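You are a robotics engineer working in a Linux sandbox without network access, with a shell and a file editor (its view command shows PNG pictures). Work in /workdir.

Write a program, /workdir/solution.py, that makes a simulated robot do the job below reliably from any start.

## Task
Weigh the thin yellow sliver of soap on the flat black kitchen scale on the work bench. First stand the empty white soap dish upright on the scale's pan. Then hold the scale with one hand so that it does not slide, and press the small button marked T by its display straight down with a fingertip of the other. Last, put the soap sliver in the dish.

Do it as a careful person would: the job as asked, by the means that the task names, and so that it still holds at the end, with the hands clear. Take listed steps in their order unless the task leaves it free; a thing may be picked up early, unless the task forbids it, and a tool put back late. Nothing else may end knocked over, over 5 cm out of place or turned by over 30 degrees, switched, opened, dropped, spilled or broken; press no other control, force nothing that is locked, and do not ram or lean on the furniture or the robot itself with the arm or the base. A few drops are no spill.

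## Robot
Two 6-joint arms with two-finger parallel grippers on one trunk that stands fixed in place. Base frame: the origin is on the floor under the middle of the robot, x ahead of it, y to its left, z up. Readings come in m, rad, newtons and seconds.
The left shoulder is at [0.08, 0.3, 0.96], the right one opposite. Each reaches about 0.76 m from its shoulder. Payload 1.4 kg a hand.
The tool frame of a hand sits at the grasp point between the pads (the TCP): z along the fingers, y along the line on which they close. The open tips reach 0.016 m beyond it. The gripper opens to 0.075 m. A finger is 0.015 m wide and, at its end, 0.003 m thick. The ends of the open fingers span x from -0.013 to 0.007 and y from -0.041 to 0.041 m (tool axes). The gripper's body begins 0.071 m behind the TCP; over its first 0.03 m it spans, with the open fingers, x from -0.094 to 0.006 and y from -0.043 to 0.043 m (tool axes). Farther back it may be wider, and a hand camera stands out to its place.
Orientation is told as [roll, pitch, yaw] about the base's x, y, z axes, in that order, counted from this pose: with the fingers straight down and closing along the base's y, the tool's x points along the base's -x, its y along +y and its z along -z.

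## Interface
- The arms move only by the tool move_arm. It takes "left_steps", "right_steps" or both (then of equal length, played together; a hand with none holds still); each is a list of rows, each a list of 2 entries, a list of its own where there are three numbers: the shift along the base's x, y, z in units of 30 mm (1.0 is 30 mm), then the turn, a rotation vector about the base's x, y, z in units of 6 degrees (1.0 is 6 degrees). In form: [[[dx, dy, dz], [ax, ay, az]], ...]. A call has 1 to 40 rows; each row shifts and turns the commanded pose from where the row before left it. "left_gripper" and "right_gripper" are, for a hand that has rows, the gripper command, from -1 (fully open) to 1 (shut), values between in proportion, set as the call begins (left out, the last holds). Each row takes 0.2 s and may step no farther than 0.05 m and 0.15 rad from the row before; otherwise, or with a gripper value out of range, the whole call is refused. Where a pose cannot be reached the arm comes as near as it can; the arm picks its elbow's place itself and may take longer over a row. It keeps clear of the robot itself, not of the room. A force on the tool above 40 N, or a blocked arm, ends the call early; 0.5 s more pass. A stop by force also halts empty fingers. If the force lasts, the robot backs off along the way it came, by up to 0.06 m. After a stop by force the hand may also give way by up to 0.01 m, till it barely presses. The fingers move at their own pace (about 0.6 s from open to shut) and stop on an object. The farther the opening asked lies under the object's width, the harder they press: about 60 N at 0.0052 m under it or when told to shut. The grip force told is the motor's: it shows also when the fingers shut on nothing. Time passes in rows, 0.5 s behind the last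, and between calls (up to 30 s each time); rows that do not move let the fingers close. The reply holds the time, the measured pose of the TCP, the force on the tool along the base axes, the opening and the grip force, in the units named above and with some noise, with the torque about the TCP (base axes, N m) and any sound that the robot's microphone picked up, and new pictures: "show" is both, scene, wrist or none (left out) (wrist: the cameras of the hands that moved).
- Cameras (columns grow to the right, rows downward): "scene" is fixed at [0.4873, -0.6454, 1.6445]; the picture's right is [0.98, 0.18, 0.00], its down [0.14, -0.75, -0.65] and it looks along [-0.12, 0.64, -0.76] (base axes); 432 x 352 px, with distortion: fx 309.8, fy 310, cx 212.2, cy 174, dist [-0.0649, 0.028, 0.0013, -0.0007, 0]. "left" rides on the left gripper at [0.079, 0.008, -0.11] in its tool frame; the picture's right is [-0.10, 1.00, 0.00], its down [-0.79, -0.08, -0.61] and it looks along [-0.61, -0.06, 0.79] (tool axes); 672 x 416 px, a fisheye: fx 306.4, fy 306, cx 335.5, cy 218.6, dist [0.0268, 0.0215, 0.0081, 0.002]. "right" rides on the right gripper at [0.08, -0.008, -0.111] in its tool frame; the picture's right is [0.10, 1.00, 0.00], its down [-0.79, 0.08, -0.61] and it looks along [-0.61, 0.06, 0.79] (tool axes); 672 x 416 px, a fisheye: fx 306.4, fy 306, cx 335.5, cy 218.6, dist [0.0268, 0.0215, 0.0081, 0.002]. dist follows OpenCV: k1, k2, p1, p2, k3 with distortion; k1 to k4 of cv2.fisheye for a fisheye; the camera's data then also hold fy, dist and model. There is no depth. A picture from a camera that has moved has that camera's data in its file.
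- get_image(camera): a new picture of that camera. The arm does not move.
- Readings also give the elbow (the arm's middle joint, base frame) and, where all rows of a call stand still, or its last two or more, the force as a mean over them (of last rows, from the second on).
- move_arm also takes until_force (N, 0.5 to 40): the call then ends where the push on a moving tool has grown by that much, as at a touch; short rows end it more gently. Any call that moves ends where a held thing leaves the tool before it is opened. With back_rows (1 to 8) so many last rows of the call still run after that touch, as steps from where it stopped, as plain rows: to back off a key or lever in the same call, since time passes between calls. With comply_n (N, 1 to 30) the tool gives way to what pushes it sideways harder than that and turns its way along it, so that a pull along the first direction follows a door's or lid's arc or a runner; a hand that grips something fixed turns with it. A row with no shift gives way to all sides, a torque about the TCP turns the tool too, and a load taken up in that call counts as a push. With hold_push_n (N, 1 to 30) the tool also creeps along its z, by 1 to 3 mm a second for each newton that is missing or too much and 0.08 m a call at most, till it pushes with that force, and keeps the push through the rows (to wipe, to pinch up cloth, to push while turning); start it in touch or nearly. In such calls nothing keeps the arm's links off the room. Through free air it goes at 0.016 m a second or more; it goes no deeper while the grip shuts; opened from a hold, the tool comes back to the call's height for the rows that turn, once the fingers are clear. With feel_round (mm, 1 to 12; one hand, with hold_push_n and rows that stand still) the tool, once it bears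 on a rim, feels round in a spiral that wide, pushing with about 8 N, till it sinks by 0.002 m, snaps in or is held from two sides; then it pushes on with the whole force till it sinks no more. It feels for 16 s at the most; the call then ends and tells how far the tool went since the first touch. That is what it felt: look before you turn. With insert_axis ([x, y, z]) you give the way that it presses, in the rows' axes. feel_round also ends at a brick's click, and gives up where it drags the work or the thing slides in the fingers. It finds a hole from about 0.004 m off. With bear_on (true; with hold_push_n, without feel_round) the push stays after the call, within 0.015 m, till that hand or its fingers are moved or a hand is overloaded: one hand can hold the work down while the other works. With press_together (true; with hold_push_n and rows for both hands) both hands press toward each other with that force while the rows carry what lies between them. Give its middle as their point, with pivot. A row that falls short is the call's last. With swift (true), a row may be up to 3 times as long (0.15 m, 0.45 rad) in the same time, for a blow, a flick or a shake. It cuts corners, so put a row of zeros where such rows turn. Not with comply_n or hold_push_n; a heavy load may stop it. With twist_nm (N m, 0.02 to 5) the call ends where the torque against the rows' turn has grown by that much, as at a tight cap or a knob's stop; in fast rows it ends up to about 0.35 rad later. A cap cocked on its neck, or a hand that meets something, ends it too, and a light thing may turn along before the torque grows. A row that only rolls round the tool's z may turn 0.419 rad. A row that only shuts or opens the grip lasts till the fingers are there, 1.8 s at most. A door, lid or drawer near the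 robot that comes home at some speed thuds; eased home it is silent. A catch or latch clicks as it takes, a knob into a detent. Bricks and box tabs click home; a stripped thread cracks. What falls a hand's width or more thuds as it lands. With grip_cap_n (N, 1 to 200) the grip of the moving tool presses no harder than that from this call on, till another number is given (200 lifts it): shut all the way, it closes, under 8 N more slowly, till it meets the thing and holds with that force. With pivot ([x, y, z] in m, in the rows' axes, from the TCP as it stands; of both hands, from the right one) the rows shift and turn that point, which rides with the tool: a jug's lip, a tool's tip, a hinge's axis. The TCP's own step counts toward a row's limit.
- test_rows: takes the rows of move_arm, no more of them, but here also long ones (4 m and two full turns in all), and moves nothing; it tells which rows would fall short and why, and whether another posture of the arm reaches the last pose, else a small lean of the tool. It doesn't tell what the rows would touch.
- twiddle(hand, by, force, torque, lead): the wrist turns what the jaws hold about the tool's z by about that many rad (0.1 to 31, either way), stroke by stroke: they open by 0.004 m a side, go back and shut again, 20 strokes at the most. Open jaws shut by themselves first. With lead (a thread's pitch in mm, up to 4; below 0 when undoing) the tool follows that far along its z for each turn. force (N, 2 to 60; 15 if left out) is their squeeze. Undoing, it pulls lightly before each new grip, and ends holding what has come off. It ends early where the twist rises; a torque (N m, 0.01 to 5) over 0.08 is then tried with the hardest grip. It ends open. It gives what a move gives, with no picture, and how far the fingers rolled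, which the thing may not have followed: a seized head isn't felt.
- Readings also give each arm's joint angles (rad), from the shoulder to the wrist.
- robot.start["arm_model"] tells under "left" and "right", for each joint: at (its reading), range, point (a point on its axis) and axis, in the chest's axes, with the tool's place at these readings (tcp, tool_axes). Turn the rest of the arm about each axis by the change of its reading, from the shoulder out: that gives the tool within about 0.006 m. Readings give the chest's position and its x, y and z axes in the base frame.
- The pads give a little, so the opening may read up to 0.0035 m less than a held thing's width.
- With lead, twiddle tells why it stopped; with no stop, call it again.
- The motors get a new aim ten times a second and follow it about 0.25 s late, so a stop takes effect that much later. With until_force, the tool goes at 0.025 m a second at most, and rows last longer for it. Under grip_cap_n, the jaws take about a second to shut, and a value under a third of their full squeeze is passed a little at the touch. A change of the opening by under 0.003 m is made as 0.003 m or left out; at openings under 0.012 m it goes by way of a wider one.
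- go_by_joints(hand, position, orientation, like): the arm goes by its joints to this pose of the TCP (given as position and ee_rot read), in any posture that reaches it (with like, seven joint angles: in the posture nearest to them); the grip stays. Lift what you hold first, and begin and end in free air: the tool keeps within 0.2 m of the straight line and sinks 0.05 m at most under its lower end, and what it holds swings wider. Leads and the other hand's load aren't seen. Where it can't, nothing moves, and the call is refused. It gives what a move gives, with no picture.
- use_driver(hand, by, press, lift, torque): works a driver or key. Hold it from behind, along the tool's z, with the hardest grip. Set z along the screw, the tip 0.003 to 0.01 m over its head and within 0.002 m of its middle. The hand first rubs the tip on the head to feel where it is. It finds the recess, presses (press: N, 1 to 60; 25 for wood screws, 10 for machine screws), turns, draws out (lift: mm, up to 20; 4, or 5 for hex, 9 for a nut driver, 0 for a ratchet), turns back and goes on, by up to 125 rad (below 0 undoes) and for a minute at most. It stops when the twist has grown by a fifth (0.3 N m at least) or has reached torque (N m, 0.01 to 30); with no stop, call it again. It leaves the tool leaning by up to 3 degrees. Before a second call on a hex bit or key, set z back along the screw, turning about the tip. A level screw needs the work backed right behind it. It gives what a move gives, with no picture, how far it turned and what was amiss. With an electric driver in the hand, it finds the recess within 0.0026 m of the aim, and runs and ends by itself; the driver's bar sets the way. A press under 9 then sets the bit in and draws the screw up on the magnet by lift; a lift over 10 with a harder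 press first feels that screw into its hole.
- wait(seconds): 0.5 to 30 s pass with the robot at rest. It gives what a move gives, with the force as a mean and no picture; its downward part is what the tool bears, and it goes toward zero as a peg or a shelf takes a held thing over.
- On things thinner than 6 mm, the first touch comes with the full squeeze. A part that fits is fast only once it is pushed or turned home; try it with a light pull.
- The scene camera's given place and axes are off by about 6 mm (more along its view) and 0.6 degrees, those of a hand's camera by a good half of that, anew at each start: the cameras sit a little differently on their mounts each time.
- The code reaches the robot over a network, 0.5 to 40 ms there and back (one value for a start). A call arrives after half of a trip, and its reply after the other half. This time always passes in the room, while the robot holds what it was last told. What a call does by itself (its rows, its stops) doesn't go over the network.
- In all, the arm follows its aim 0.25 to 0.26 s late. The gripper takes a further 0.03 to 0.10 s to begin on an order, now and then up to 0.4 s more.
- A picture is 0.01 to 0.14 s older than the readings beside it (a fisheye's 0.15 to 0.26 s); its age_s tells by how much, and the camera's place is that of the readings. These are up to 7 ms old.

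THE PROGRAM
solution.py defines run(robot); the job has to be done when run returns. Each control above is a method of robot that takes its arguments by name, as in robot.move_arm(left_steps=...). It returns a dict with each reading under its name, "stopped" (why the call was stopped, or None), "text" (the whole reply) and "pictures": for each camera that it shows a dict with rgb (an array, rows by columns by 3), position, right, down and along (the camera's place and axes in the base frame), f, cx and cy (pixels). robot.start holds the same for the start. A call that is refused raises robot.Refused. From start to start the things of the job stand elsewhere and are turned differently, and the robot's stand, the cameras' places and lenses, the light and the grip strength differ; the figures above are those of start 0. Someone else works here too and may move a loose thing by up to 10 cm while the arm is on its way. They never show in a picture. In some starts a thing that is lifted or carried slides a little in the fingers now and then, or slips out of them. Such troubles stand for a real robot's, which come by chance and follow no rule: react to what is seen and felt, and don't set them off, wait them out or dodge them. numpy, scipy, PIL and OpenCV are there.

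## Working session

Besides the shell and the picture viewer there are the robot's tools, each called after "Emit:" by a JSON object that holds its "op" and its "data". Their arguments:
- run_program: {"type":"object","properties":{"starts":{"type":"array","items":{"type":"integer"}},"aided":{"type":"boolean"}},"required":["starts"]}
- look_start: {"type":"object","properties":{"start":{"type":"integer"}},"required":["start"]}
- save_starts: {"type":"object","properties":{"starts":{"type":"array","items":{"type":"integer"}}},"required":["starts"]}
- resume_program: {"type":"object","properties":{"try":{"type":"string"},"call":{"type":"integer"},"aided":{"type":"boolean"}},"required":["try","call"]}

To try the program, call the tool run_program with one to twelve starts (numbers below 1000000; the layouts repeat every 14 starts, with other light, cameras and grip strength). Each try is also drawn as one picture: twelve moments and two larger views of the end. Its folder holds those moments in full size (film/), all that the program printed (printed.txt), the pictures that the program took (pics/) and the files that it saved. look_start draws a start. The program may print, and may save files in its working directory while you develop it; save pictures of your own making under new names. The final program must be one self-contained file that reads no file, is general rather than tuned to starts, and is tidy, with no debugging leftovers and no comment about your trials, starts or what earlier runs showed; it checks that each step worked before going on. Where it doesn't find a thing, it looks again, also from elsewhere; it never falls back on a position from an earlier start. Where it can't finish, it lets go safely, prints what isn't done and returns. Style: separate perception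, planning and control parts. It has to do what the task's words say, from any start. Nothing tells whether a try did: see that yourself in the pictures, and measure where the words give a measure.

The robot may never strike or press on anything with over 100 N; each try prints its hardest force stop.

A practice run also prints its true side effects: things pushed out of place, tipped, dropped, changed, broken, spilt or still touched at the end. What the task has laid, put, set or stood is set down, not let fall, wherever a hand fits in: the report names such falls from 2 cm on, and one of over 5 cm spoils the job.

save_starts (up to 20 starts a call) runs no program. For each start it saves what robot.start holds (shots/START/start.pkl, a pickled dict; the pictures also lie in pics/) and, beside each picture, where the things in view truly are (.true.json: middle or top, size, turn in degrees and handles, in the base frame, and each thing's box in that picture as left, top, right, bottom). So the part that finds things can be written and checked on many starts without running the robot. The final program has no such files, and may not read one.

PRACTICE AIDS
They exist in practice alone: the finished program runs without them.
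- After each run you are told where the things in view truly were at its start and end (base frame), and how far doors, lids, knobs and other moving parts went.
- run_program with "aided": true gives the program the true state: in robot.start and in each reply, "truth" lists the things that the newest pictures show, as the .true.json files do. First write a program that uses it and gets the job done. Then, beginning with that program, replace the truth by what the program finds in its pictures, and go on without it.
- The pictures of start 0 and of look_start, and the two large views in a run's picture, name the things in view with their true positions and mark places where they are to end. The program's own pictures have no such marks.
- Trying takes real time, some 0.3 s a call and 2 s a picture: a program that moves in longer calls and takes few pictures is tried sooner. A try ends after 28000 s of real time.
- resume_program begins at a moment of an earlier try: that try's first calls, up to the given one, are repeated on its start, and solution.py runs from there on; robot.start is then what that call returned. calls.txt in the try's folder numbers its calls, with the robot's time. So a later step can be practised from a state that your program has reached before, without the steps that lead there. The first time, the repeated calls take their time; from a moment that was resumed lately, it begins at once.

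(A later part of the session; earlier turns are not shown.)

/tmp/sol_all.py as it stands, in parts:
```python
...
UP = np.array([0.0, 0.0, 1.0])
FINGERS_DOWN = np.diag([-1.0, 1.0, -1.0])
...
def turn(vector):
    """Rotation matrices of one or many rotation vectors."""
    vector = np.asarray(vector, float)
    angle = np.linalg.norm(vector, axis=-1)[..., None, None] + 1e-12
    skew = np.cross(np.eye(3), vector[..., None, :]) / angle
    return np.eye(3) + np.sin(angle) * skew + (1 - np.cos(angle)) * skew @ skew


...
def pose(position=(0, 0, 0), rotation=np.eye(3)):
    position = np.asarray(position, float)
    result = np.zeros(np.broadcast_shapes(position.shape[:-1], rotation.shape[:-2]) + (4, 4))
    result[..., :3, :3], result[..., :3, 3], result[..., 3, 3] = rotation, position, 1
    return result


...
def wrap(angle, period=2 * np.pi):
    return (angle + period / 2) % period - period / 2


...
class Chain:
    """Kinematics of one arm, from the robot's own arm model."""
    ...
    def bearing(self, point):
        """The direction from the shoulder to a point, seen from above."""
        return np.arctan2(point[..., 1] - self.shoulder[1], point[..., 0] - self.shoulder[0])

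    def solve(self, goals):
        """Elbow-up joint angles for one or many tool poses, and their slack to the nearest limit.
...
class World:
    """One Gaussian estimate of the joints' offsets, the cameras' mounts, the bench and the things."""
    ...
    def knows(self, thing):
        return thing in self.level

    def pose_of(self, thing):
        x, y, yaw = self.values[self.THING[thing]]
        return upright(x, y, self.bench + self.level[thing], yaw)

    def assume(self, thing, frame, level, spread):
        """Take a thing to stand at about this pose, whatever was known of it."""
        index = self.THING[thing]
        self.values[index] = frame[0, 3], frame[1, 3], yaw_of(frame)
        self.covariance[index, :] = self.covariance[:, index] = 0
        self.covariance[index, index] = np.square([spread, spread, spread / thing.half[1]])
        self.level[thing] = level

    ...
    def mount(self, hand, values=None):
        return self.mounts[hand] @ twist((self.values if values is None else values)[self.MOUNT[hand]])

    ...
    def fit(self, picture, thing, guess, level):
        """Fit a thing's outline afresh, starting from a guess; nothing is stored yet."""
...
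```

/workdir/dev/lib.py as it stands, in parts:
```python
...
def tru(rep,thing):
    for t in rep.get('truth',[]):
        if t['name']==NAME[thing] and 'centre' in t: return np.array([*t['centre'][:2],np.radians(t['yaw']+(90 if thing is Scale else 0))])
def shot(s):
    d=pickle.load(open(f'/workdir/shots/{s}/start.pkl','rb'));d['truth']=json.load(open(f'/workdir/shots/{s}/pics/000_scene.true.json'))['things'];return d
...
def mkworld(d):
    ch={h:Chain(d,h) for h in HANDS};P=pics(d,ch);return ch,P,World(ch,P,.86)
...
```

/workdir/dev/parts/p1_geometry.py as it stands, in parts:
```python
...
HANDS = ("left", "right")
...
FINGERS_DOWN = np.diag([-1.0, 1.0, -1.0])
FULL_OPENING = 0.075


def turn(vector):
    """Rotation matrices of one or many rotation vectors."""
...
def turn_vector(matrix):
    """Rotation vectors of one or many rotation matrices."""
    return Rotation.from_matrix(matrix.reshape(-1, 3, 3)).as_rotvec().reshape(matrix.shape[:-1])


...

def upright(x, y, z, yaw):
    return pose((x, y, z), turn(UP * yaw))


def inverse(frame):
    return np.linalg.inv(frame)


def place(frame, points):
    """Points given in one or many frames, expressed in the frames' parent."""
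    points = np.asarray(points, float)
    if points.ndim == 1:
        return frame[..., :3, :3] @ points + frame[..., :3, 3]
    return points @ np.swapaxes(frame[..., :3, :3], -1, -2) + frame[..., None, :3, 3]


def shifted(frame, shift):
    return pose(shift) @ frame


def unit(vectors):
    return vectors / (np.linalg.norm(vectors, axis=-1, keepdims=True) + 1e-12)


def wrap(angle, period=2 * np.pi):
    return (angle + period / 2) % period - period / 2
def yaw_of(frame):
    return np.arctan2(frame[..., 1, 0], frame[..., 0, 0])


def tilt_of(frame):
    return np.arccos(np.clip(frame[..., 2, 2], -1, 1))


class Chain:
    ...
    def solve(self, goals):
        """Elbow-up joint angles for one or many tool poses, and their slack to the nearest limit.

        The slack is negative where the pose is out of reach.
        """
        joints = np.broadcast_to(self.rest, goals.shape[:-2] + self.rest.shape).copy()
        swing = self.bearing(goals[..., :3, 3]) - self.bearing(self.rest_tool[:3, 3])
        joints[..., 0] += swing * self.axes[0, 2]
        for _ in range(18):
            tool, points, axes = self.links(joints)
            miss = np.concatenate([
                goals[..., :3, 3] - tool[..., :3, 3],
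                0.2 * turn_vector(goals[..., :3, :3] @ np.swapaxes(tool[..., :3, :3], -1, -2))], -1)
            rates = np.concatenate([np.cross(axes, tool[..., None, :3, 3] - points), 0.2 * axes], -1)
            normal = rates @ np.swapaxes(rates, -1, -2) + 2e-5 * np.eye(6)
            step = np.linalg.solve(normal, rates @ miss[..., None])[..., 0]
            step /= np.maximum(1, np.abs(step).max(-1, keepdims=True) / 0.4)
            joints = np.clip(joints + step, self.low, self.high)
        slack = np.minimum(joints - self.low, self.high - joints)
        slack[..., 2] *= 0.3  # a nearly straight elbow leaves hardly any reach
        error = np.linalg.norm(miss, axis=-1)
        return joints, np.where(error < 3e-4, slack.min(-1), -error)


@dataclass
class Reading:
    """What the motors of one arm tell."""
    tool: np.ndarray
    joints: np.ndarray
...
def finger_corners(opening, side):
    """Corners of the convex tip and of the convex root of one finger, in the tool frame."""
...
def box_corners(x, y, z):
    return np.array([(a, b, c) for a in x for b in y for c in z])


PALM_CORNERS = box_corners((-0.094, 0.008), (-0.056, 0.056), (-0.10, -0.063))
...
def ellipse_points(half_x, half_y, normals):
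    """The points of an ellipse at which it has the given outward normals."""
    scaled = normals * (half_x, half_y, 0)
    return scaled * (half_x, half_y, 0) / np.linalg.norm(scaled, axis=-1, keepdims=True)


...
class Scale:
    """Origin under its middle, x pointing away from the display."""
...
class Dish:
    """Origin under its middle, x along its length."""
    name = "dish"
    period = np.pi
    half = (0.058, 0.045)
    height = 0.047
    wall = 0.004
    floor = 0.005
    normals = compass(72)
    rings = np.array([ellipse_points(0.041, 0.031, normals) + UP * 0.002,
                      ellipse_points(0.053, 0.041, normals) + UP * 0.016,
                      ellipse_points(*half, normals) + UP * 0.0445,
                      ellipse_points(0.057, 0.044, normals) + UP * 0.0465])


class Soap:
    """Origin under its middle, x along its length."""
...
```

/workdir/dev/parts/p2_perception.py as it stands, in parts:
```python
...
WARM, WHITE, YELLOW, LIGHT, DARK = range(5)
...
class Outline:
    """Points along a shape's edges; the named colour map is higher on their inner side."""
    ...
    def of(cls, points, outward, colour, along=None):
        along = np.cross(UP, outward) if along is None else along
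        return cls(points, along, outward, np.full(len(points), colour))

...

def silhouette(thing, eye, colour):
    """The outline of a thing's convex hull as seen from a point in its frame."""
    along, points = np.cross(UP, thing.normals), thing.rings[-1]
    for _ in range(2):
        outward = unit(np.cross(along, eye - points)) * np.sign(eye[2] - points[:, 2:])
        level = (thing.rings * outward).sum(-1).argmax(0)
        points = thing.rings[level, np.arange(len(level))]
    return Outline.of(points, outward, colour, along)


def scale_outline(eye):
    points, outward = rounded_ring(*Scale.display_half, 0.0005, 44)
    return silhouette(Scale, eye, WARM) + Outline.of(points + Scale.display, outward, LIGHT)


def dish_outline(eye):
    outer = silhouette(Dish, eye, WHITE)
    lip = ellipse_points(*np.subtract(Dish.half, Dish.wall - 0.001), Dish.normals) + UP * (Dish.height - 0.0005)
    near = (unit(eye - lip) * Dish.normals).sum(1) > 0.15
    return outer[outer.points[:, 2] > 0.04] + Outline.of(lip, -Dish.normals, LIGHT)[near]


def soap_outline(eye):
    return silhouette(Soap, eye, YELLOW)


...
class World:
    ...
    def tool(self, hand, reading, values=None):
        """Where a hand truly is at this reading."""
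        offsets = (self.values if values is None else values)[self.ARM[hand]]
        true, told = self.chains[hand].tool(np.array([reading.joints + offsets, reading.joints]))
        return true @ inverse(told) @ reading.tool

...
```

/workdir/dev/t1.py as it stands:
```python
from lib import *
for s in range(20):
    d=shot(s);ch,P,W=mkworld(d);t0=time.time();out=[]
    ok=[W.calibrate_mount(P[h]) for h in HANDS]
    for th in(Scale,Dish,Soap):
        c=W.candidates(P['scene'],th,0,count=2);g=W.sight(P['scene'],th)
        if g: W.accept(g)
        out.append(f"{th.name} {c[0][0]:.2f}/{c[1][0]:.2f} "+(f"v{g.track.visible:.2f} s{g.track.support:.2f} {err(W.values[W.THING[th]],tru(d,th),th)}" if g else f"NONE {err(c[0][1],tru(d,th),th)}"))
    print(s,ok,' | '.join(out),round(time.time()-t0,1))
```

View /workdir/dev/w.png

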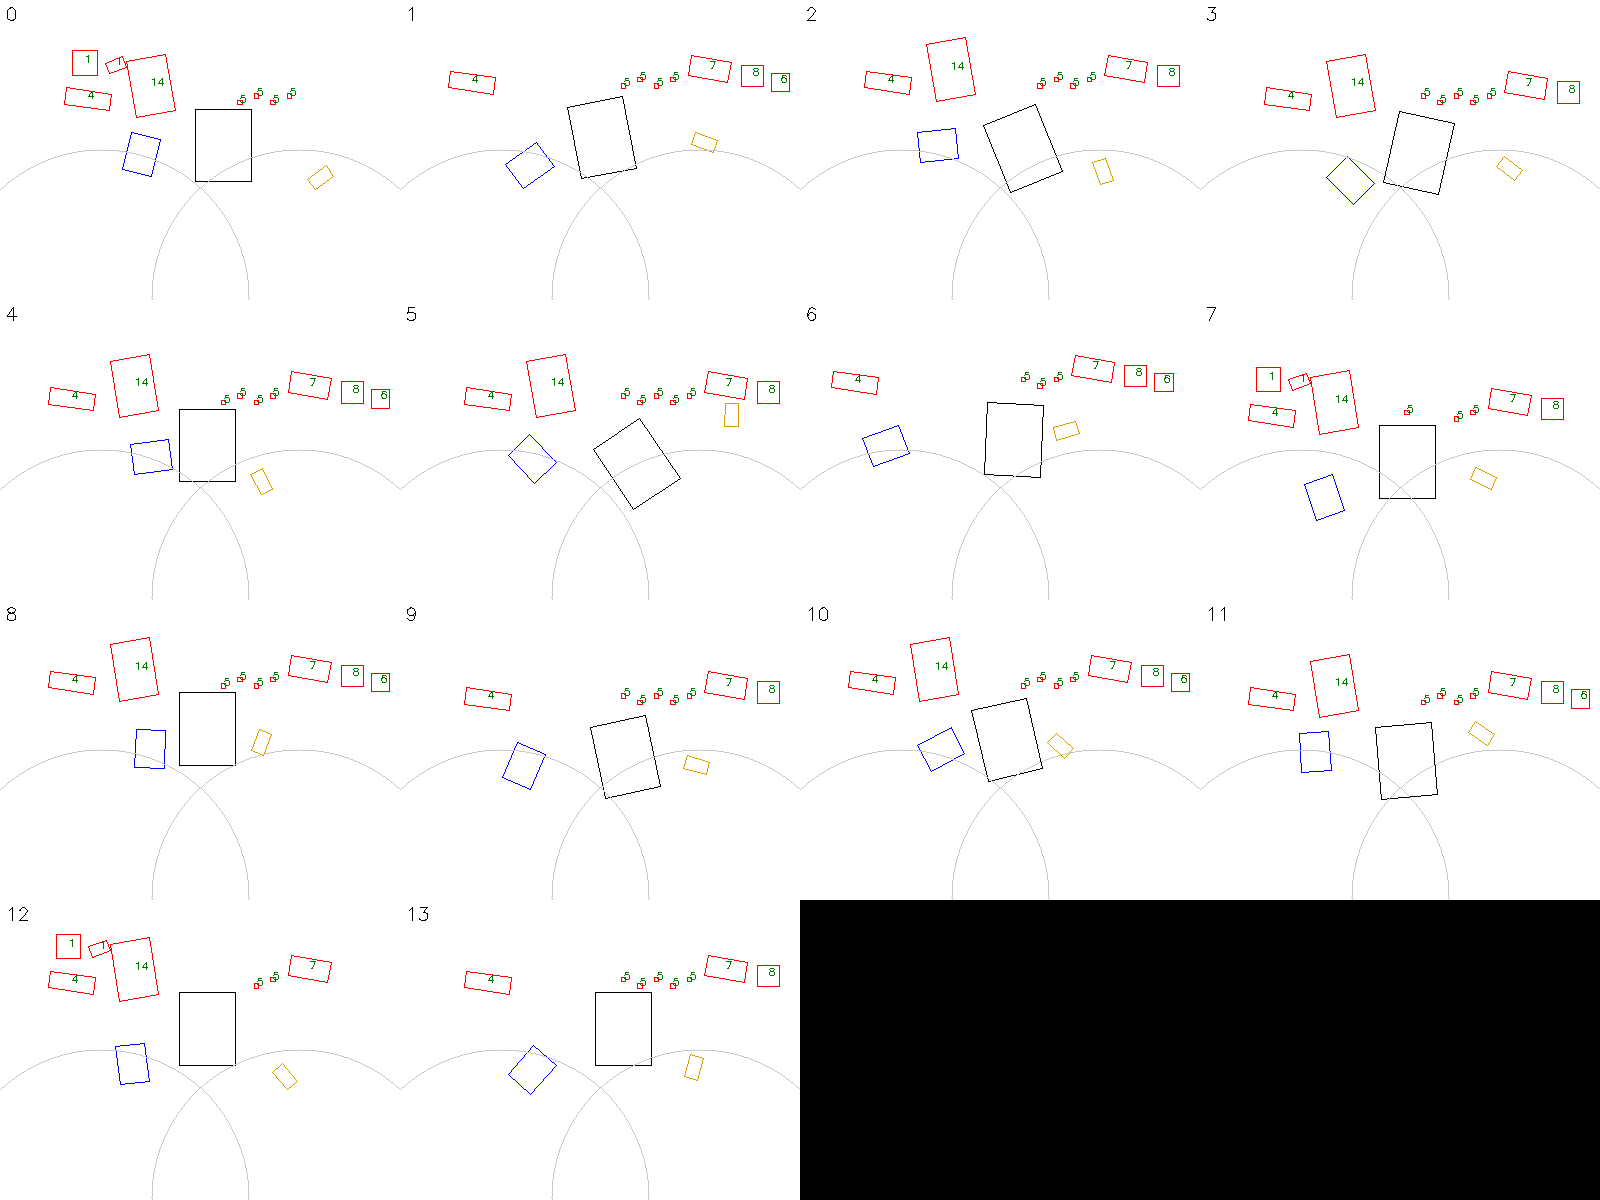

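```bash
cd /workdir/dev; cat > t6.py <<'E'
from lib import *
def aim(h,t,r=0):
    h,t,r=np.broadcast_arrays(h,t,r)
    return turn(h[...,None]*UP)@turn(r[...,None]*np.array([1.,0,0]))@turn(t[...,None]*np.array([0,-1.,0]))@FINGERS_DOWN
d=shot(0);ch=Chain(d,'right');print(np.round(ch.low,2),np.round(ch.high,2),ch.points.round(3).tolist())
for s in range(14):
    d=shot(s);ch=Chain(d,'right');x,y,a=tru(d,Soap);b=ch.bearing(np.array([x,y]));out=f'{s} d={np.hypot(x-ch.shoulder[0],y-ch.shoulder[1]):.3f} rel={np.degrees(wrap(a-b,np.pi)):.0f}'
    for k in(0,1):
      h=b+wrap(a-b,np.pi);h=h if k==0 else h-np.pi*np.sign(h-b)
      for roll in(0,6):
        t=np.radians(np.arange(-30,61,5));R=aim(h,t,-np.radians(roll)*np.sign(h-b))
        t0=time.time();q,sl=ch.solve(pose(np.array([x,y,.862])-R[:,:,2]*.016,R));ok=np.degrees(t[sl>.03])
        out+=f' | k{k} r{roll} '+(f'{ok.min():.0f}..{ok.max():.0f} ({sl.max():.2f})' if len(ok) else f'none {sl.max():.3f}')
    print(out)
print(time.time()-t0)
E
OMP_NUM_THREADS=1 python3 t6.py
```

```text
[-2.6 -1.5  0.  -1.5  0.  -2.1] [3.  2.1 3.  1.5 3.1 2.1] [[0.06, -0.3, 0.919], [0.08, -0.3, 0.96], [0.117, -0.3, 1.221], [0.35, -0.299, 1.125], [0.39, -0.298, 1.051], [0.351, -0.299, 1.016]]
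0 d=0.367 rel=-44 | k0 r0 -20..60 (0.45) | k0 r6 -25..60 (0.45) | k1 r0 none -0.012 | k1 r6 none -0.014
1 d=0.469 rel=72 | k0 r0 -10..60 (0.40) | k0 r6 -20..60 (0.44) | k1 r0 -30..20 (0.39) | k1 r6 -30..25 (0.44)
2 d=0.381 rel=22 | k0 r0 -10..60 (0.45) | k0 r6 -15..60 (0.44) | k1 r0 none -0.116 | k1 r6 none -0.116
3 d=0.391 rel=55 | k0 r0 -20..60 (0.44) | k0 r6 -25..60 (0.45) | k1 r0 -30..-10 (0.17) | k1 r6 -30..-10 (0.16)
4 d=0.368 rel=8 | k0 r0 -15..60 (0.44) | k0 r6 -15..60 (0.43) | k1 r0 none -0.175 | k1 r6 none -0.175
5 d=0.561 rel=8 | k0 r0 25..60 (0.45) | k0 r6 20..60 (0.44) | k1 r0 none -0.183 | k1 r6 none -0.179
6 d=0.515 rel=-85 | k0 r0 none -0.005 | k0 r6 -15..55 (0.25) | k1 r0 none -0.004 | k1 r6 -30..30 (0.25)
7 d=0.363 rel=57 | k0 r0 -25..60 (0.44) | k0 r6 -30..60 (0.45) | k1 r0 -30..-5 (0.24) | k1 r6 -30..-5 (0.23)
8 d=0.483 rel=-36 | k0 r0 5..60 (0.44) | k0 r6 0..60 (0.44) | k1 r0 none -0.067 | k1 r6 none -0.066
9 d=0.400 rel=73 | k0 r0 -30..60 (0.45) | k0 r6 -30..60 (0.45) | k1 r0 -30..25 (0.41) | k1 r6 -30..25 (0.37)
10 d=0.474 rel=33 | k0 r0 5..60 (0.45) | k0 r6 0..60 (0.45) | k1 r0 none -0.076 | k1 r6 none -0.075
11 d=0.499 rel=52 | k0 r0 10..60 (0.45) | k0 r6 0..60 (0.44) | k1 r0 none 0.000 | k1 r6 none 0.000
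12 d=0.368 rel=34 | k0 r0 -15..60 (0.44) | k0 r6 -20..60 (0.44) | k1 r0 none -0.057 | k1 r6 none -0.058
13 d=0.393 rel=-18 | k0 r0 -10..60 (0.44) | k0 r6 -10..60 (0.44) | k1 r0 none -0.132 | k1 r6 none -0.131
0.0054399967193603516
```

```bash
cd /workdir/dev; python3 - <<'E'
import re
p='parts/p1_geometry.py';s=open(p).read()
s=s.replace('''        slack = np.minimum(joints - self.low, self.high - joints)
        slack[..., 2] *= 0.3  # a nearly straight elbow leaves hardly any reach
        error = np.linalg.norm(miss, axis=-1)
        return joints, np.where(error < 3e-4, slack.min(-1), -error)
''','''        error = np.linalg.norm(miss, axis=-1)
        return joints, np.where(error < 3e-4, self.slack(joints), -error)

    def slack(self, joints):
        room = np.minimum(joints - self.low, self.high - joints)
        room[..., 2] *= 0.3  # a nearly straight elbow leaves hardly any reach
        return room.min(-1)
''')
s=s.replace('''def shifted(frame, shift):
    return pose(shift) @ frame
''','''def shifted(frame, shift):
    return pose(shift) @ frame


def difference(first, second):
    """The shift and the rotation vector, in base axes, that lead from one pose to another."""
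    return (second[..., :3, 3] - first[..., :3, 3],
            turn_vector(second[..., :3, :3] @ np.swapaxes(first[..., :3, :3], -1, -2)))
''')
s=s.replace('''            miss = np.concatenate([
                goals[..., :3, 3] - tool[..., :3, 3],
                0.2 * turn_vector(goals[..., :3, :3] @ np.swapaxes(tool[..., :3, :3], -1, -2))], -1)
''','''            shift, rotation = difference(tool, goals)
            miss = np.concatenate([shift, 0.2 * rotation], -1)
''')
s=s.replace('''def upright(x, y, z, yaw):
    return pose((x, y, z), turn(UP * yaw))
''','''def upright(x, y, z, yaw):
    return pose(np.stack(np.broadcast_arrays(x, y, z), -1), turn(np.multiply.outer(yaw, UP)))
''')
open(p,'w').write(s)
p='parts/p2_perception.py';s=open(p).read()
a=s.index('def silhouette(');b=s.index('def scale_outline')
s=s[:a]+'''def silhouette(thing, eye, colour, count):
    """The outline of a thing's convex hull as seen from a point in its frame."""
    corners = thing.rings.reshape(-1, 3)
    middle = corners.mean(0)
    axes = np.linalg.svd([middle - eye])[2]
    rays = (corners - eye) @ axes.T
    flat = rays[:, 1:] / np.maximum(np.abs(rays[:, :1]), 0.01)
    loop = cv2.convexHull(flat.astype(np.float32), returnPoints=False)[:, 0]
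    loop = np.r_[loop, loop[0]]
    run = np.r_[0, np.cumsum(np.linalg.norm(np.diff(flat[loop], axis=0), axis=1))]
    edge, share = np.divmod(np.interp((np.arange(count) + 0.5) / count * run[-1], run, np.arange(len(run))), 1)
    first, second = corners[loop[edge.astype(int)]], corners[loop[edge.astype(int) + 1]]
    points, along = first + share[:, None] * (second - first), unit(second - first)
    outward = unit(np.cross(along, points - eye))
    return Outline.of(points, outward * np.sign(((points - middle) * outward).sum(1))[:, None], colour, along)


'''+s[b:]
s=s.replace('silhouette(Scale, eye, WARM)','silhouette(Scale, eye, WARM, 140)').replace('silhouette(Dish, eye, WHITE)','silhouette(Dish, eye, WHITE, 80)').replace('silhouette(Soap, eye, YELLOW)','silhouette(Soap, eye, YELLOW, 56)')
open(p,'w').write(s)
E
OMP_NUM_THREADS=1 python3 t1.py; python3 - <<'E'
import sys;sys.path.insert(0,'/workdir/dev')
from lib import *
L=pickle.load(open('/workdir/runs/004_start4/log.pkl','rb'));ch={h:Chain(L[0],h) for h in HANDS}
np.set_printoptions(precision=3)
print(ch['left'].low,ch['left'].high)
print(max(np.abs(ch[h].tool(Reading.of(d,h,ch[h]).joints)-Reading.of(d,h,ch[h]).tool)[:3,3].max() for d in L for h in HANDS))
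print(L[3]['text']);print({k:v for k,v in L[3].items() if k not in('pictures','text','truth','cmd')}.keys())
E
```

```text
0 [True, True] scale 0.83/0.36 v1.00 s0.91 [ 3.8 -4.9  0.1] | dish 0.68/0.65 v1.00 s0.84 [2.1 0.8 5.9] | soap 0.87/0.25 v1.00 s1.00 [ 1.8 -6.8 -0.2] 0.8
1 [True, True] scale 0.83/0.30 v1.00 s0.61 [0.9 1.5 0.8] | dish 0.57/0.45 NONE [ 1.  3. -6.] | soap 0.83/0.23 v1.00 s1.00 [ 1.7 -2.2  0.7] 0.9
2 [True, True] scale 0.65/0.34 v0.98 s0.69 [-2.6  9.9 -0.2] | dish 0.83/0.40 v1.00 s0.82 [-4.7 14.9 -2.8] | soap 0.25/0.24 NONE [-41. 611.  30.] 0.8
3 [True, True] scale 0.84/0.26 v1.00 s0.98 [ -4.1 -18.4  -0.5] | dish 0.46/0.46 NONE [ 289. -521.   35.] | soap 0.61/0.25 v0.70 s1.00 [ -7.  -25.7  -0.1] 0.8
4 [True, True] scale 0.75/0.31 v1.00 s0.83 [ 0.1  0.2 -0.3] | dish 0.86/0.47 v1.00 s0.86 [-1.9  3.6 -5.6] | soap 0.76/0.24 v1.00 s1.00 [-1.8 -1.   1.2] 0.9
5 [True, True] scale 0.77/0.26 v1.00 s0.91 [-11.6  -9.9  -0.2] | dish 0.69/0.50 v0.74 s0.70 [-9.3 -9.2  0.3] | soap 0.70/0.24 v1.00 s1.00 [-13.1 -16.2  -1.3] 0.8
6 [True, True] scale 0.83/0.31 v1.00 s1.00 [ 11.  -13.4   0.2] | dish 0.70/0.53 v1.00 s0.99 [ 10.7 -10.1  -3.7] | soap 0.72/0.29 v1.00 s1.00 [ 11.3 -17.6   0.8] 0.7
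7 [True, True] scale 0.78/0.30 v1.00 s0.76 [ 0.8 -5.8  0.6] | dish 0.63/0.54 v1.00 s0.62 [-6.7 -1.6 11.5] | soap 0.80/0.26 v1.00 s1.00 [ 1.7 -6.8  1. ] 0.8
8 [True, True] scale 0.84/0.37 v1.00 s0.85 [0.4 2.3 0.1] | dish 0.81/0.52 v1.00 s0.86 [-3.3  5.2  4.6] | soap 0.63/0.24 v1.00 s1.00 [-0.1  1.4 -0.4] 0.9
9 [True, True] scale 0.86/0.34 v1.00 s0.91 [-15.9 -14.9   0.2] | dish 0.78/0.39 v1.00 s0.84 [-14.3 -13.4  -4.3] | soap 0.58/0.23 v0.54 s1.00 [-19.  -20.   -2.3] 0.8
10 [True, True] scale 0.83/0.22 v1.00 s0.90 [-2.  -9.4  0.9] | dish 0.71/0.39 v1.00 s0.83 [-5.7 -9.3  3. ] | soap 0.75/0.25 v1.00 s1.00 [ -1.1 -12.7   1.2] 0.8
11 [True, True] scale 0.68/0.31 v1.00 s0.95 [-5.1 18.2  0.3] | dish 0.57/0.56 v0.75 s0.98 [-6.7 28.  15.3] | soap 0.51/0.25 v1.00 s0.95 [-3.5 15.3  1.1] 0.8
12 [True, True] scale 0.86/0.35 v1.00 s0.95 [-11.6  -2.5  -0.4] | dish 0.67/0.62 v0.83 s0.69 [-14.4   3.5   4.6] | soap 0.32/0.25 v1.00 s0.98 [-11.6  -4.2   0.9] 0.8
13 [True, True] scale 0.89/0.33 v1.00 s0.95 [ -0.6 -15.8  -0.5] | dish 0.76/0.37 v1.00 s0.78 [  0.2 -12.6  -3.9] | soap 0.74/0.22 v0.98 s1.00 [ -4.2 -19.8  -0.1] 0.8
14 [True, True] scale 0.86/0.36 v1.00 s0.85 [ 2.3  1.6 -0.1] | dish 0.63/0.62 v1.00 s0.84 [ 0.6 10.4  7.7] | soap 0.88/0.26 v1.00 s1.00 [-1.1 -1.4 -0.5] 1.0
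15 [True, True] scale 0.89/0.27 v1.00 s0.94 [1.5 5.8 0.6] | dish 0.63/0.42 v1.00 s0.73 [-1.7  5.  -5.5] | soap 0.84/0.23 v1.00 s1.00 [2.9 0.7 1. ] 0.8
16 [True, True] scale 0.76/0.20 v1.00 s0.76 [-10.5  -5.9  -0.5] | dish 0.89/0.37 v1.00 s0.86 [-10.5  -5.5  -2.4] | soap 0.26/0.21 NONE [-1. 13. 80.] 0.7
17 [True, True] scale 0.81/0.40 v1.00 s0.83 [ 1.8 -9.6 -0.4] | dish 0.73/0.42 v1.00 s0.68 [ 0.3 -5.9  1.5] | soap 0.29/0.24 NONE [  0.  -2. -51.] 0.8
18 [True, True] scale 0.83/0.32 v1.00 s0.76 [-4.9 -8.8  0.8] | dish 0.83/0.50 v1.00 s0.82 [-9.7 -9.4  3.5] | soap 0.79/0.24 v1.00 s1.00 [ -5.1 -12.7   0.2] 0.9
19 [True, True] scale 0.77/0.25 v1.00 s0.93 [ -1.9 -10.6  -0.3] | dish 0.50/0.44 NONE [ 227. -563.   56.] | soap 0.65/0.25 v1.00 s1.00 [ -2.1 -17.7  -1.6] 0.8
[-2.583 -1.536  0.035 -1.536  0.035 -2.059] [3.019 2.059 3.054 1.536 3.107 2.059]
0.0007907246533319645
clock: 7.7
left_position: [0.4726, 0.0074, 0.9652]
left_ee_rot: [0.197, -0.696, 0.077]
left_ft_force: [-2.3, 2.7, -1.3]
left_mean force: [-1.77, 3.03, -0.82]
left_ft_torque: [-0.08, 0.04, -0.03]
left_opening: 0.0751
left_grip_force: 0.1
left_joint angles: [0.764, 0.763, 0.0, 0.901, 1.129, 2.213, 0.796]
left_elbow: [0.2061, 0.16, 1.151]
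right_position: [0.2517, -0.4208, 1.0304]
right_ee_rot: [-0.005, -0.26, -0.347]
right_ft_force: [2.0, 0.2, 1.3]
right_mean force: [2.98, -0.69, 2.52]
right_ft_torque: [0.01, 0.01, -0.01]
right_opening: 0.0751
right_grip_force: 0.0
right_joint angles: [-0.559, -0.222, 0.0, 1.806, 1.302, 1.522, -0.204]
right_elbow: [0.028, -0.2801, 1.2182]
left joints allow a turn about the tool's z of: [2.967, -1.222]
chest position: [0.0, 0.0, 0.96]
chest axes: [[1.0, 0.0, 0.0], [0.0, 1.0, 0.0], [0.0, 0.0, 1.0]]
dict_keys(['stopped', 'clock', 'left_position', 'left_ee_rot', 'left_ft_force', 'left_mean force', 'left_ft_torque', 'left_opening', 'left_grip_force', 'left_joint angles', 'left_elbow', 'right_position', 'right_ee_rot', 'right_ft_force', 'right_mean force', 'right_ft_torque', 'right_opening', 'right_grip_force', 'right_joint angles', 'right_elbow', "left joints allow a turn about the tool's z of", 'chest position', 'chest axes', 'tag'])
```

```bash
cd /workdir/dev; cat > parts/p3_planning.py <<'E'
# ======================================================================================
# Planning: where the hands look from, grip, press and let go, and the ways between
# ======================================================================================

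def aim(heading, tilt, roll=0.0):
    """Tool rotations whose fingers lean by `tilt` toward `heading`, rolled about that heading."""
    heading, tilt, roll = np.broadcast_arrays(heading, tilt, roll)
    spin = np.multiply.outer
    return turn(spin(heading, UP)) @ turn(spin(roll, (1.0, 0, 0))) @ turn(spin(tilt, (0, -1.0, 0))) @ FINGERS_DOWN


def tool_at(point, rotation, on_tool):
    """Tool poses that bring a point of the tool to a point in the room."""
    return pose(point - rotation @ np.asarray(on_tool, float), rotation)


def choices(*axes):
    return [values.ravel() for values in np.meshgrid(*axes, indexing="ij")]


def degrees(*bounds):
    return np.radians(np.arange(*bounds))


def edge_points(corners, count):
    """Points on all lines between the corners of a convex body."""
    first, second = np.triu_indices(len(corners), 1)
    share = np.linspace(0, 1, count)[:, None, None]
    points = (corners[first] * (1 - share) + corners[second] * share).reshape(-1, 3)
    return points[np.unique(np.round(points / 0.003), axis=0, return_index=True)[1]]


def finger_points(opening):
    parts = finger_corners(opening, 1) + finger_corners(opening, -1)
    return np.vstack(parts + [edge_points(part, 6) for part in parts])


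BODY_POINTS = np.vstack([
    edge_points(PALM_CORNERS, 5),
    box_corners((0.070, 0.100), (-0.022, 0.022), (-0.132, -0.100)),  # the hand's camera
    box_corners((-0.135, 0.0), (-0.04, 0.04), (-0.20, -0.13))])  # the wrist
FINGERTIP = np.array([0.003, 0.0, 0.016])


def gap_to(thing, points):
    """About how far points in a thing's frame are from it; negative inside."""
    flat, z = points[..., :2], points[..., 2]
    if thing is not Dish:
        return np.maximum((np.abs(flat) - thing.half).max(-1), z - thing.height)
    levels, widths = Dish.rings[:-1, 0, 2], Dish.rings[:-1].max(1)
    half = np.stack([np.interp(z, levels, widths[:, k]) for k in (0, 1)], -1)
    radius = np.linalg.norm(flat / half, axis=-1) + 1e-9
    outside = (radius - 1) * radius / (np.linalg.norm(flat / half ** 2, axis=-1) + 1e-9)
    hollow = np.minimum(-outside - Dish.wall, z - Dish.floor)
    return np.maximum(np.maximum(outside, z - Dish.height), hollow)


class NoWay(Exception):
    """No reachable and clear way to do something was found."""


class Planner:
    """Chooses among many sampled hand poses by reach, clearance and cost."""

    LEAST_SLACK = 0.07
    HOVER = 0.045

    def __init__(self, world):
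        self.world = world

    # ---- reach and clearance

    def postures(self, hand, poses):
        """The joint readings at which a hand truly has these poses, and their slack."""
        chain = self.world.chains[hand]
        joints, slack = chain.solve(poses)
        told = joints - self.world.values[World.ARM[hand]]
        return told, np.minimum(slack, chain.slack(told))

    def strain(self, hand, *stages):
        """The cost of reaching all of several poses; infinite where one is out of reach."""
        slack = np.min([self.postures(hand, poses)[1] for poses in stages], 0)
        return np.where(slack > self.LEAST_SLACK, 40 * np.maximum(0.27 - slack, 0) ** 2, np.inf)

    def clearance(self, points, things):
        """How near each set of points comes to some things, as far as these are known."""
        gaps = [gap_to(thing, place(inverse(self.world.pose_of(thing)), points)).min(-1)
                for thing in things if self.world.knows(thing)]
        return np.min(gaps + [np.full(points.shape[:-2], 1.0)], 0)

    def body_clearance(self, poses):
        points = place(poses, BODY_POINTS)
        return np.minimum(self.clearance(points, (Scale, Dish, Soap)), points[..., 2].min(-1) - self.world.bench)

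    def crowding(self, poses, opening, things):
        """The cost of the fingers being near some things, or the rest of the hand near anything."""
        gap = np.minimum(self.clearance(place(poses, finger_points(opening)), things), self.body_clearance(poses) - 0.006)
        return np.where(gap > 0.002, (np.maximum(0.014 - gap, 0) / 0.007) ** 2, np.inf)

    @staticmethod
    def cheapest(cost, checks, what, batch=150):
        """The index of the least total cost; `checks` adds dearer terms, and is asked only where it matters."""
        order, best, least = np.argsort(cost), None, np.inf
        for first in range(0, len(order), batch):
            index = order[first:first + batch]
            if cost[index[0]] >= least:
                break
            total = cost[index] + checks(index)
            if total.min() < least:
                best, least = index[total.argmin()], total.min()
        if best is None:
            raise NoWay(what)
        return best

    # ---- ways

    @staticmethod
    def line(start, end, step):
        """Poses along a straight line, about `step` apart, from start to end."""
        shift, rotation = difference(start, end)
        count = int(np.ceil(max(np.linalg.norm(shift) / step, np.linalg.norm(rotation) / min(5 * step, 0.12), 1e-6)))
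        share = np.linspace(0, 1, count + 1)[:, None]
        return pose(start[:3, 3] + share * shift, turn(share * rotation) @ start[:3, :3])

    def swing(self, hand, start, end):
        """Poses along an even motion of the joints, which stays within reach."""
        chain = self.world.chains[hand]
        first, last = chain.solve(np.array([start, end]))[0]
        fine = chain.tool(np.linspace(first, last, 21))
        shift, rotation = (20 * np.linalg.norm(part, axis=1).max() for part in difference(fine[:-1], fine[1:]))
        return chain.tool(np.linspace(first, last, int(np.ceil(max(shift / 0.035, rotation / 0.125, 1e-6))) + 1))

    def lifted(self, hand, start, height):
        """The pose above a given one, drawn in toward the shoulder as little as the reach allows."""
        bearing = self.world.chains[hand].bearing(start[:3, 3])
        inward = np.array([-np.cos(bearing), -np.sin(bearing), 0.0])
        poses = shifted(start, UP * height + np.arange(0, 0.10, 0.005)[:, None] * inward)
        return poses[(self.postures(hand, poses)[1] > self.LEAST_SLACK).argmax()]

    def parked(self, hand):
        """A pose beside the robot, out of the other hand's and the scene camera's way."""
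        shoulder = self.world.chains[hand].shoulder
        side = np.sign(shoulder[1])
        return pose((shoulder[0] + 0.19, shoulder[1] + 0.12 * side, self.world.bench + 0.17), aim(0.35 * side, 0.26))

    # ---- poses for the steps of the job

    def view(self, hand, point, distance, veer=0.0):
        """A high pose from which the hand's camera sees a point steeply and clear of the fingers."""
        turned, tilt, below, farther = choices(degrees(-30, 31, 10), degrees(-5, 51, 5), degrees(12, 25, 4),
                                               np.arange(0, 0.16, 0.02))
        rotation = aim(self.world.chains[hand].bearing(point) + veer + turned, tilt)
        sight = np.c_[0 * below, -np.sin(below), np.cos(below)] * (distance + farther)[:, None]
        on_tool = place(self.world.mount(hand), sight)
        poses = pose(point - (rotation @ on_tool[..., None])[..., 0], rotation)
        cost = 1.5 * (tilt - below) + 2 * turned ** 2 + 8 * farther
        cost[poses[:, 2, 3] < self.world.bench + 0.115] = np.inf
        return poses[self.cheapest(cost, lambda i: self.strain(hand, poses[i]), "look from there")]

    def dish_grip(self, hand, other, spot):
        """A pinch on the dish's wall that can also stand it on a spot, lengthwise to the other hand.

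        Gives the tool's pose at the pinch and the dish's pose on the spot.
        """
        chain, dish = self.world.chains[hand], self.world.pose_of(Dish)
        around, side, tilt, turned = choices(degrees(0, 360, 10), (-1, 1), degrees(15, 56, 5), degrees(-36, 37, 9))
        outward = np.c_[np.cos(around), np.sin(around), 0 * around]
        on_wall = ellipse_points(*np.subtract(Dish.half, Dish.wall), outward) + UP * (Dish.height - 0.011)
        heading = around + side * np.pi / 2
        grips = tool_at(on_wall, aim(heading, tilt, -side * Dish.lean), (-0.001, 0, 0.003))
        yaw = chain.bearing(spot) + turned - heading
        picks, stands = dish @ grips, upright(*spot, yaw)
        lever = (on_wall[:, :2] * np.c_[np.cos(heading), np.sin(heading)]).sum(1)
        cost = ((wrap(yaw - self.world.chains[other].bearing(spot), np.pi) / 0.35) ** 2 + 1.5 * tilt ** 2
                + 3 * turned ** 2 + 0.8 * wrap(heading + yaw_of(dish) - chain.bearing(dish[:3, 3])) ** 2
                + 0.3 * (lever / 0.012) ** 2 + 0.3 * np.abs(np.cos(around)))

        def checks(i):
            places = stands[i] @ grips[i]
            ends = [picks[i], places] + [shifted(poses, UP * self.HOVER) for poses in (picks[i], places)]
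            return self.strain(hand, *ends) + self.crowding(picks[i], DISH_OPENING, (Scale, Soap))

        best = self.cheapest(cost, checks, "take the dish and stand it on the pan")
        return picks[best], stands[best]

    def standing(self, hand, held, wanted):
        """The tool's pose at which the held dish stands level on the pan, as near to a wanted pose as it can."""
        turned, nearer = choices(degrees(-40, 41, 4), np.arange(0, 0.025, 0.004))
        bearing = self.world.chains[hand].bearing(wanted[:3, 3])
        x, y, z = wanted[:3, 3]
        poses = upright(x - nearer * np.cos(bearing), y - nearer * np.sin(bearing), z, yaw_of(wanted) + turned) @ inverse(held)

        def checks(i):
            return self.strain(hand, poses[i], shifted(poses[i], UP * 0.03)) + self.crowding(poses[i], DISH_OPENING, (Scale,))

        return poses[self.cheapest((turned / 0.3) ** 2 + (nearer / 0.008) ** 2, checks, "stand the dish on the pan")]

    def fingertip(self, hand, point):
        """The steepest clear pose of the shut fingers with their tip on a point."""
        turned, tilt = choices(degrees(-40, 41, 5), degrees(0, 46, 3))
        poses = tool_at(point, aim(self.world.chains[hand].bearing(point) + turned, tilt), FINGERTIP)

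        def checks(i):
            return self.strain(hand, poses[i], shifted(poses[i], UP * 0.03)) + self.crowding(poses[i], 0.0, (Dish, Soap))

        return poses[self.cheapest(4 * tilt ** 2 + 2 * turned ** 2, checks, "put a fingertip on the scale")]

    def soap_grip(self, hand):
        """A grip across the soap's width that leans about as much as the reach to the dish calls for."""
        chain, soap, dish = self.world.chains[hand], self.world.pose_of(Soap), self.world.pose_of(Dish)
        tilts = degrees(5, 56, 2.5)
        above = tool_at(dish[:3, 3] + UP * 0.07, aim(chain.bearing(dish[:3, 3]), tilts), FINGERTIP)
        needed = tilts[(self.strain(hand, above) + tilts).argmin()]
        flip, tilt, roll, along, askew = choices((0, np.pi), degrees(-10, 51, 5), degrees(-9, 10, 1.5),
                                                 np.arange(-0.012, 0.013, 0.004), degrees(-8, 9, 4))
        tips = np.c_[along * np.cos(flip), 0 * along, 0.002 + Soap.half[1] * np.abs(roll)]
        poses = soap @ tool_at(tips, aim(flip + askew, tilt, roll), (0.005, 0, 0.016))
        cost = (((tilt - needed) / 0.3) ** 2 + (roll / 0.05) ** 2 + ((along + 0.002) / 0.008) ** 2 + (askew / 0.06) ** 2
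                + 0.2 * wrap(yaw_of(soap) + flip - chain.bearing(soap[:3, 3])) ** 2)
        beside = (Dish,) if self.world.level[Soap] > 0 else (Dish, Scale)

        def checks(i):
            above = shifted(poses[i], UP * 0.02)
            return self.strain(hand, poses[i], above) + self.crowding(poses[i], SOAP_OPENING, beside)

        return poses[self.cheapest(cost, checks, "take the soap")]

    def laying(self, hand, held, opening):
        """The tool's pose that holds the soap as low in the dish as the opened fingers fit."""
        dish = self.world.pose_of(Dish)
        flip, turned, pitch, along, drop = choices((0, np.pi), degrees(-30, 31, 6), degrees(-24, 25, 4),
                                                   np.arange(-0.012, 0.013, 0.004), np.arange(0.001, 0.020, 0.002))
        height = Dish.floor + drop + (Soap.half[0] - 0.005) * np.abs(np.sin(pitch))
        rotation = turn(np.multiply.outer(flip + turned, UP)) @ turn(np.multiply.outer(pitch, (0, 1.0, 0)))
        soaps = dish @ pose(np.c_[along, 0 * along, height], rotation)
        poses = soaps @ inverse(held)
        heading = np.arctan2(poses[:, 0, 1], -poses[:, 1, 1]) + np.pi
        cost = (height - Dish.floor) / 0.004 + (turned / 0.3) ** 2 + (along / 0.01) ** 2
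        cost[np.abs(wrap(heading - self.world.chains[hand].bearing(dish[:3, 3]))) > 1.7] = np.inf
        fingers = finger_points(opening)

        def checks(i):
            gap = self.clearance(place(poses[i], fingers), (Dish,))
            fits = (gap > 0) & (self.clearance(place(soaps[i], Soap.rings[1]), (Dish,)) > 0.0005)
            return (np.where(fits, (np.maximum(0.005 - gap, 0) / 0.0025) ** 2, np.inf)
                    + self.crowding(poses[i], opening, ()) + self.strain(hand, poses[i], shifted(poses[i], UP * 0.05)))

        return poses[self.cheapest(cost, checks, "lay the soap in the dish")]


E
python3 - <<'E'
p='parts/p1_geometry.py';s=open(p).read()
s=s.replace("FULL_OPENING = 0.075\n","FULL_OPENING = 0.075\nDISH_OPENING = 0.034\nSOAP_OPENING = 0.066\n")
s=s.replace("    floor = 0.005\n","    floor = 0.005\n    lean = 0.15\n    # the wall leans outward by that angle\n".replace("\n    # the wall","  # the wall"))
open(p,'w').write(s)
E
cat > t7.py <<'E'
from lib import *
def ht(T):
    z=T[:3,2];h=np.arctan2(-T[0,1],T[1,1]);return f'h{np.degrees(h):.0f} t{np.degrees(np.arccos(-z[2])):.0f} r{np.degrees(np.arcsin(T[2,1])):.0f}'
for s in range(14):
    d=shot(s);ch,P,W=mkworld(d);pl=Planner(W);t0=time.time()
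    for th in(Scale,Dish,Soap):
        t=tru(d,th);W.assume(th,upright(*t[:2],0,t[2]),0.0,1e-4)
    S=W.pose_of(Scale);sl=lambda h,T:f'{ht(T)} s{pl.postures(h,T)[1]:.2f}'
    out=[str(s)]
    try:
        out.append('viewS '+sl('left',pl.view('left',S[:3,3],.26)))
        pick,stand=pl.dish_grip('left','right',place(S,Scale.pan));held=inverse(pick)@W.pose_of(Dish)
        T=pl.standing('left',held,stand);W.assume(Dish,T@held,Scale.height,1e-4)
        out.append(f"pick {sl('left',pick)} y{held[1,3]*1e3:.0f} wall{np.degrees(np.arcsin(abs((inverse(held))[0,1]))):.0f} put {sl('left',T)} off{np.linalg.norm((T@held-stand)[:3,3])*1e3:.0f} mis{np.degrees(wrap(yaw_of(T@held)-ch['right'].bearing(stand[:3,3]),np.pi)):.0f}")
        out.append('hold '+sl('left',pl.fingertip('left',place(S,(-.088,.058,.018))))+' T '+sl('right',pl.fingertip('right',place(S,Scale.button))))
        g=pl.soap_grip('right');held=inverse(g)@W.pose_of(Soap);T=pl.laying('right',held,.047);L=inverse(W.pose_of(Dish))@T@held
        out.append(f"soap {sl('right',g)} lay {sl('right',T)} {L[:3,3]*1e3} p{np.degrees(tilt_of(L)):.0f} gap{pl.clearance(place(T,finger_points(.047)),(Dish,))*1e3:.1f}")
    except NoWay as e: out.append('NOWAY '+str(e))
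    print(' | '.join(out),round(time.time()-t0,1))
print(len(finger_points(.05)),len(BODY_POINTS))
E
OMP_NUM_THREADS=1 python3 t7.py
```

```text
0 | viewS h-39 t30 r0 s0.26 | pick h-63 t41 r-9 s0.37 y54 wall49 put h-29 t41 r-9 s0.28 off0 mis-4 | hold h-40 t15 r0 s0.29 T h25 t6 r0 s0.37 | soap h-54 t30 r0 s0.31 lay h21 t26 r0 s0.29 [4.  0.  8.1] p4 gap2.6 0.4
1 | viewS h-32 t30 r0 s0.25 | pick h36 t41 r-9 s0.38 y59 wall81 put h-49 t41 r-9 s0.32 off0 mis10 | hold h-34 t12 r0 s0.30 T h29 t12 r0 s0.30 | soap h70 t40 r0 s0.38 lay h41 t36 r0 s0.28 [ 0.  -0.  18.1] p4 gap3.5 0.8
2 | viewS h-39 t30 r0 s0.28 | pick h16 t41 r-9 s0.41 y58 wall77 put h-47 t41 r-9 s0.32 off0 mis6 | hold h-45 t15 r0 s0.28 T h21 t6 r0 s0.35 | soap h20 t30 r0 s0.30 lay h33 t26 r0 s0.30 [-4.  -0.   8.1] p4 gap3.6 0.4
3 | viewS h-39 t30 r0 s0.27 | pick h-25 t36 r-9 s0.27 y57 wall68 put h-38 t36 r-9 s0.28 off0 mis4 | hold h-38 t9 r0 s0.29 T h32 t3 r0 s0.37 | soap h51 t25 r0 s0.39 lay h32 t25 r-0 s0.32 [ 4. -0.  8.] p0 gap3.7 0.4
4 | viewS h-35 t30 r0 s0.28 | pick h17 t41 r9 s0.36 y-58 wall77 put h-43 t41 r9 s0.31 off0 mis7 | hold h-35 t9 r0 s0.30 T h31 t9 r0 s0.34 | soap h26 t30 r0 s0.28 lay h37 t30 r-0 s0.27 [ 4. -0.  8.] p0 gap2.3 0.5
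5 | viewS h-45 t30 r0 s0.24 | pick h-26 t36 r-9 s0.32 y57 wall68 put h-44 t36 r-9 s0.29 off0 mis1 | hold h-54 t18 r0 s0.27 T h15 t3 r0 s0.42 | soap h-2 t25 r0 s0.22 lay h26 t21 r-0 s0.40 [4.  0.  8.1] p4 gap3.5 0.4
6 | viewS h-36 t30 r0 s0.27 | pick h40 t41 r-9 s0.40 y57 wall68 put h-44 t41 r-9 s0.29 off0 mis-1 | hold h-35 t15 r0 s0.30 T h28 t9 r0 s0.33 | soap h-70 t25 r3 s0.20 lay h25 t33 r2 s0.29 [-8.  -0.  10.2] p8 gap2.5 1.2
7 | viewS h-38 t25 r0 s0.29 | pick h-51 t31 r9 s0.27 y-57 wall68 put h-37 t31 r9 s0.30 off0 mis0 | hold h-39 t6 r0 s0.37 T h35 t3 r0 s0.38 | soap h65 t25 r0 s0.35 lay h33 t21 r0 s0.28 [-4.  -0.   8.1] p4 gap3.5 0.4
8 | viewS h-32 t35 r0 s0.28 | pick h-52 t46 r-9 s0.34 y54 wall49 put h-22 t46 r-9 s0.30 off0 mis-0 | hold h-32 t18 r0 s0.30 T h28 t15 r0 s0.30 | soap h-22 t40 r0 s0.40 lay h28 t40 r-0 s0.30 [-0.  0. 20.] p0 gap3.5 1.0
9 | viewS h-41 t30 r0 s0.27 | pick h-73 t36 r-9 s0.38 y54 wall49 put h-31 t36 r-9 s0.29 off0 mis-8 | hold h-46 t12 r0 s0.30 T h24 t3 r0 s0.40 | soap h74 t20 r0 s0.44 lay h19 t20 r-0 s0.32 [-0.  0.  6.] p0 gap2.5 0.4
10 | viewS h-34 t30 r0 s0.24 | pick h38 t41 r-9 s0.43 y58 wall77 put h-42 t41 r-9 s0.32 off0 mis9 | hold h-37 t12 r0 s0.29 T h27 t9 r0 s0.30 | soap h48 t40 r0 s0.39 lay h38 t32 r0 s0.24 [-4.  -0.  10.2] p8 gap2.7 0.6
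11 | viewS h-38 t25 r0 s0.28 | pick h-56 t31 r-9 s0.42 y56 wall59 put h-27 t31 r-9 s0.34 off0 mis-1 | hold h-40 t6 r0 s0.36 T h33 t3 r0 s0.37 | soap h58 t25 r0 s0.33 lay h33 t25 r-0 s0.32 [4. 0. 6.] p0 gap2.3 0.4
12 | viewS h-32 t35 r0 s0.28 | pick h-43 t46 r-9 s0.26 y54 wall49 put h-22 t46 r-9 s0.30 off0 mis-0 | hold h-32 t18 r0 s0.30 T h28 t15 r0 s0.30 | soap h41 t40 r0 s0.25 lay h28 t40 r0 s0.27 [ 8.  0. 14.] p0 gap2.5 1.0
13 | viewS h-36 t40 r0 s0.30 | pick h-82 t51 r-9 s0.36 y52 wall39 put h-26 t51 r-9 s0.28 off0 mis-10 | hold h-36 t21 r0 s0.26 T h22 t9 r0 s0.29 | soap h-16 t35 r0 s0.28 lay h14 t35 r-0 s0.27 [-4.  0. 10.] p0 gap2.1 0.9
486 99
```

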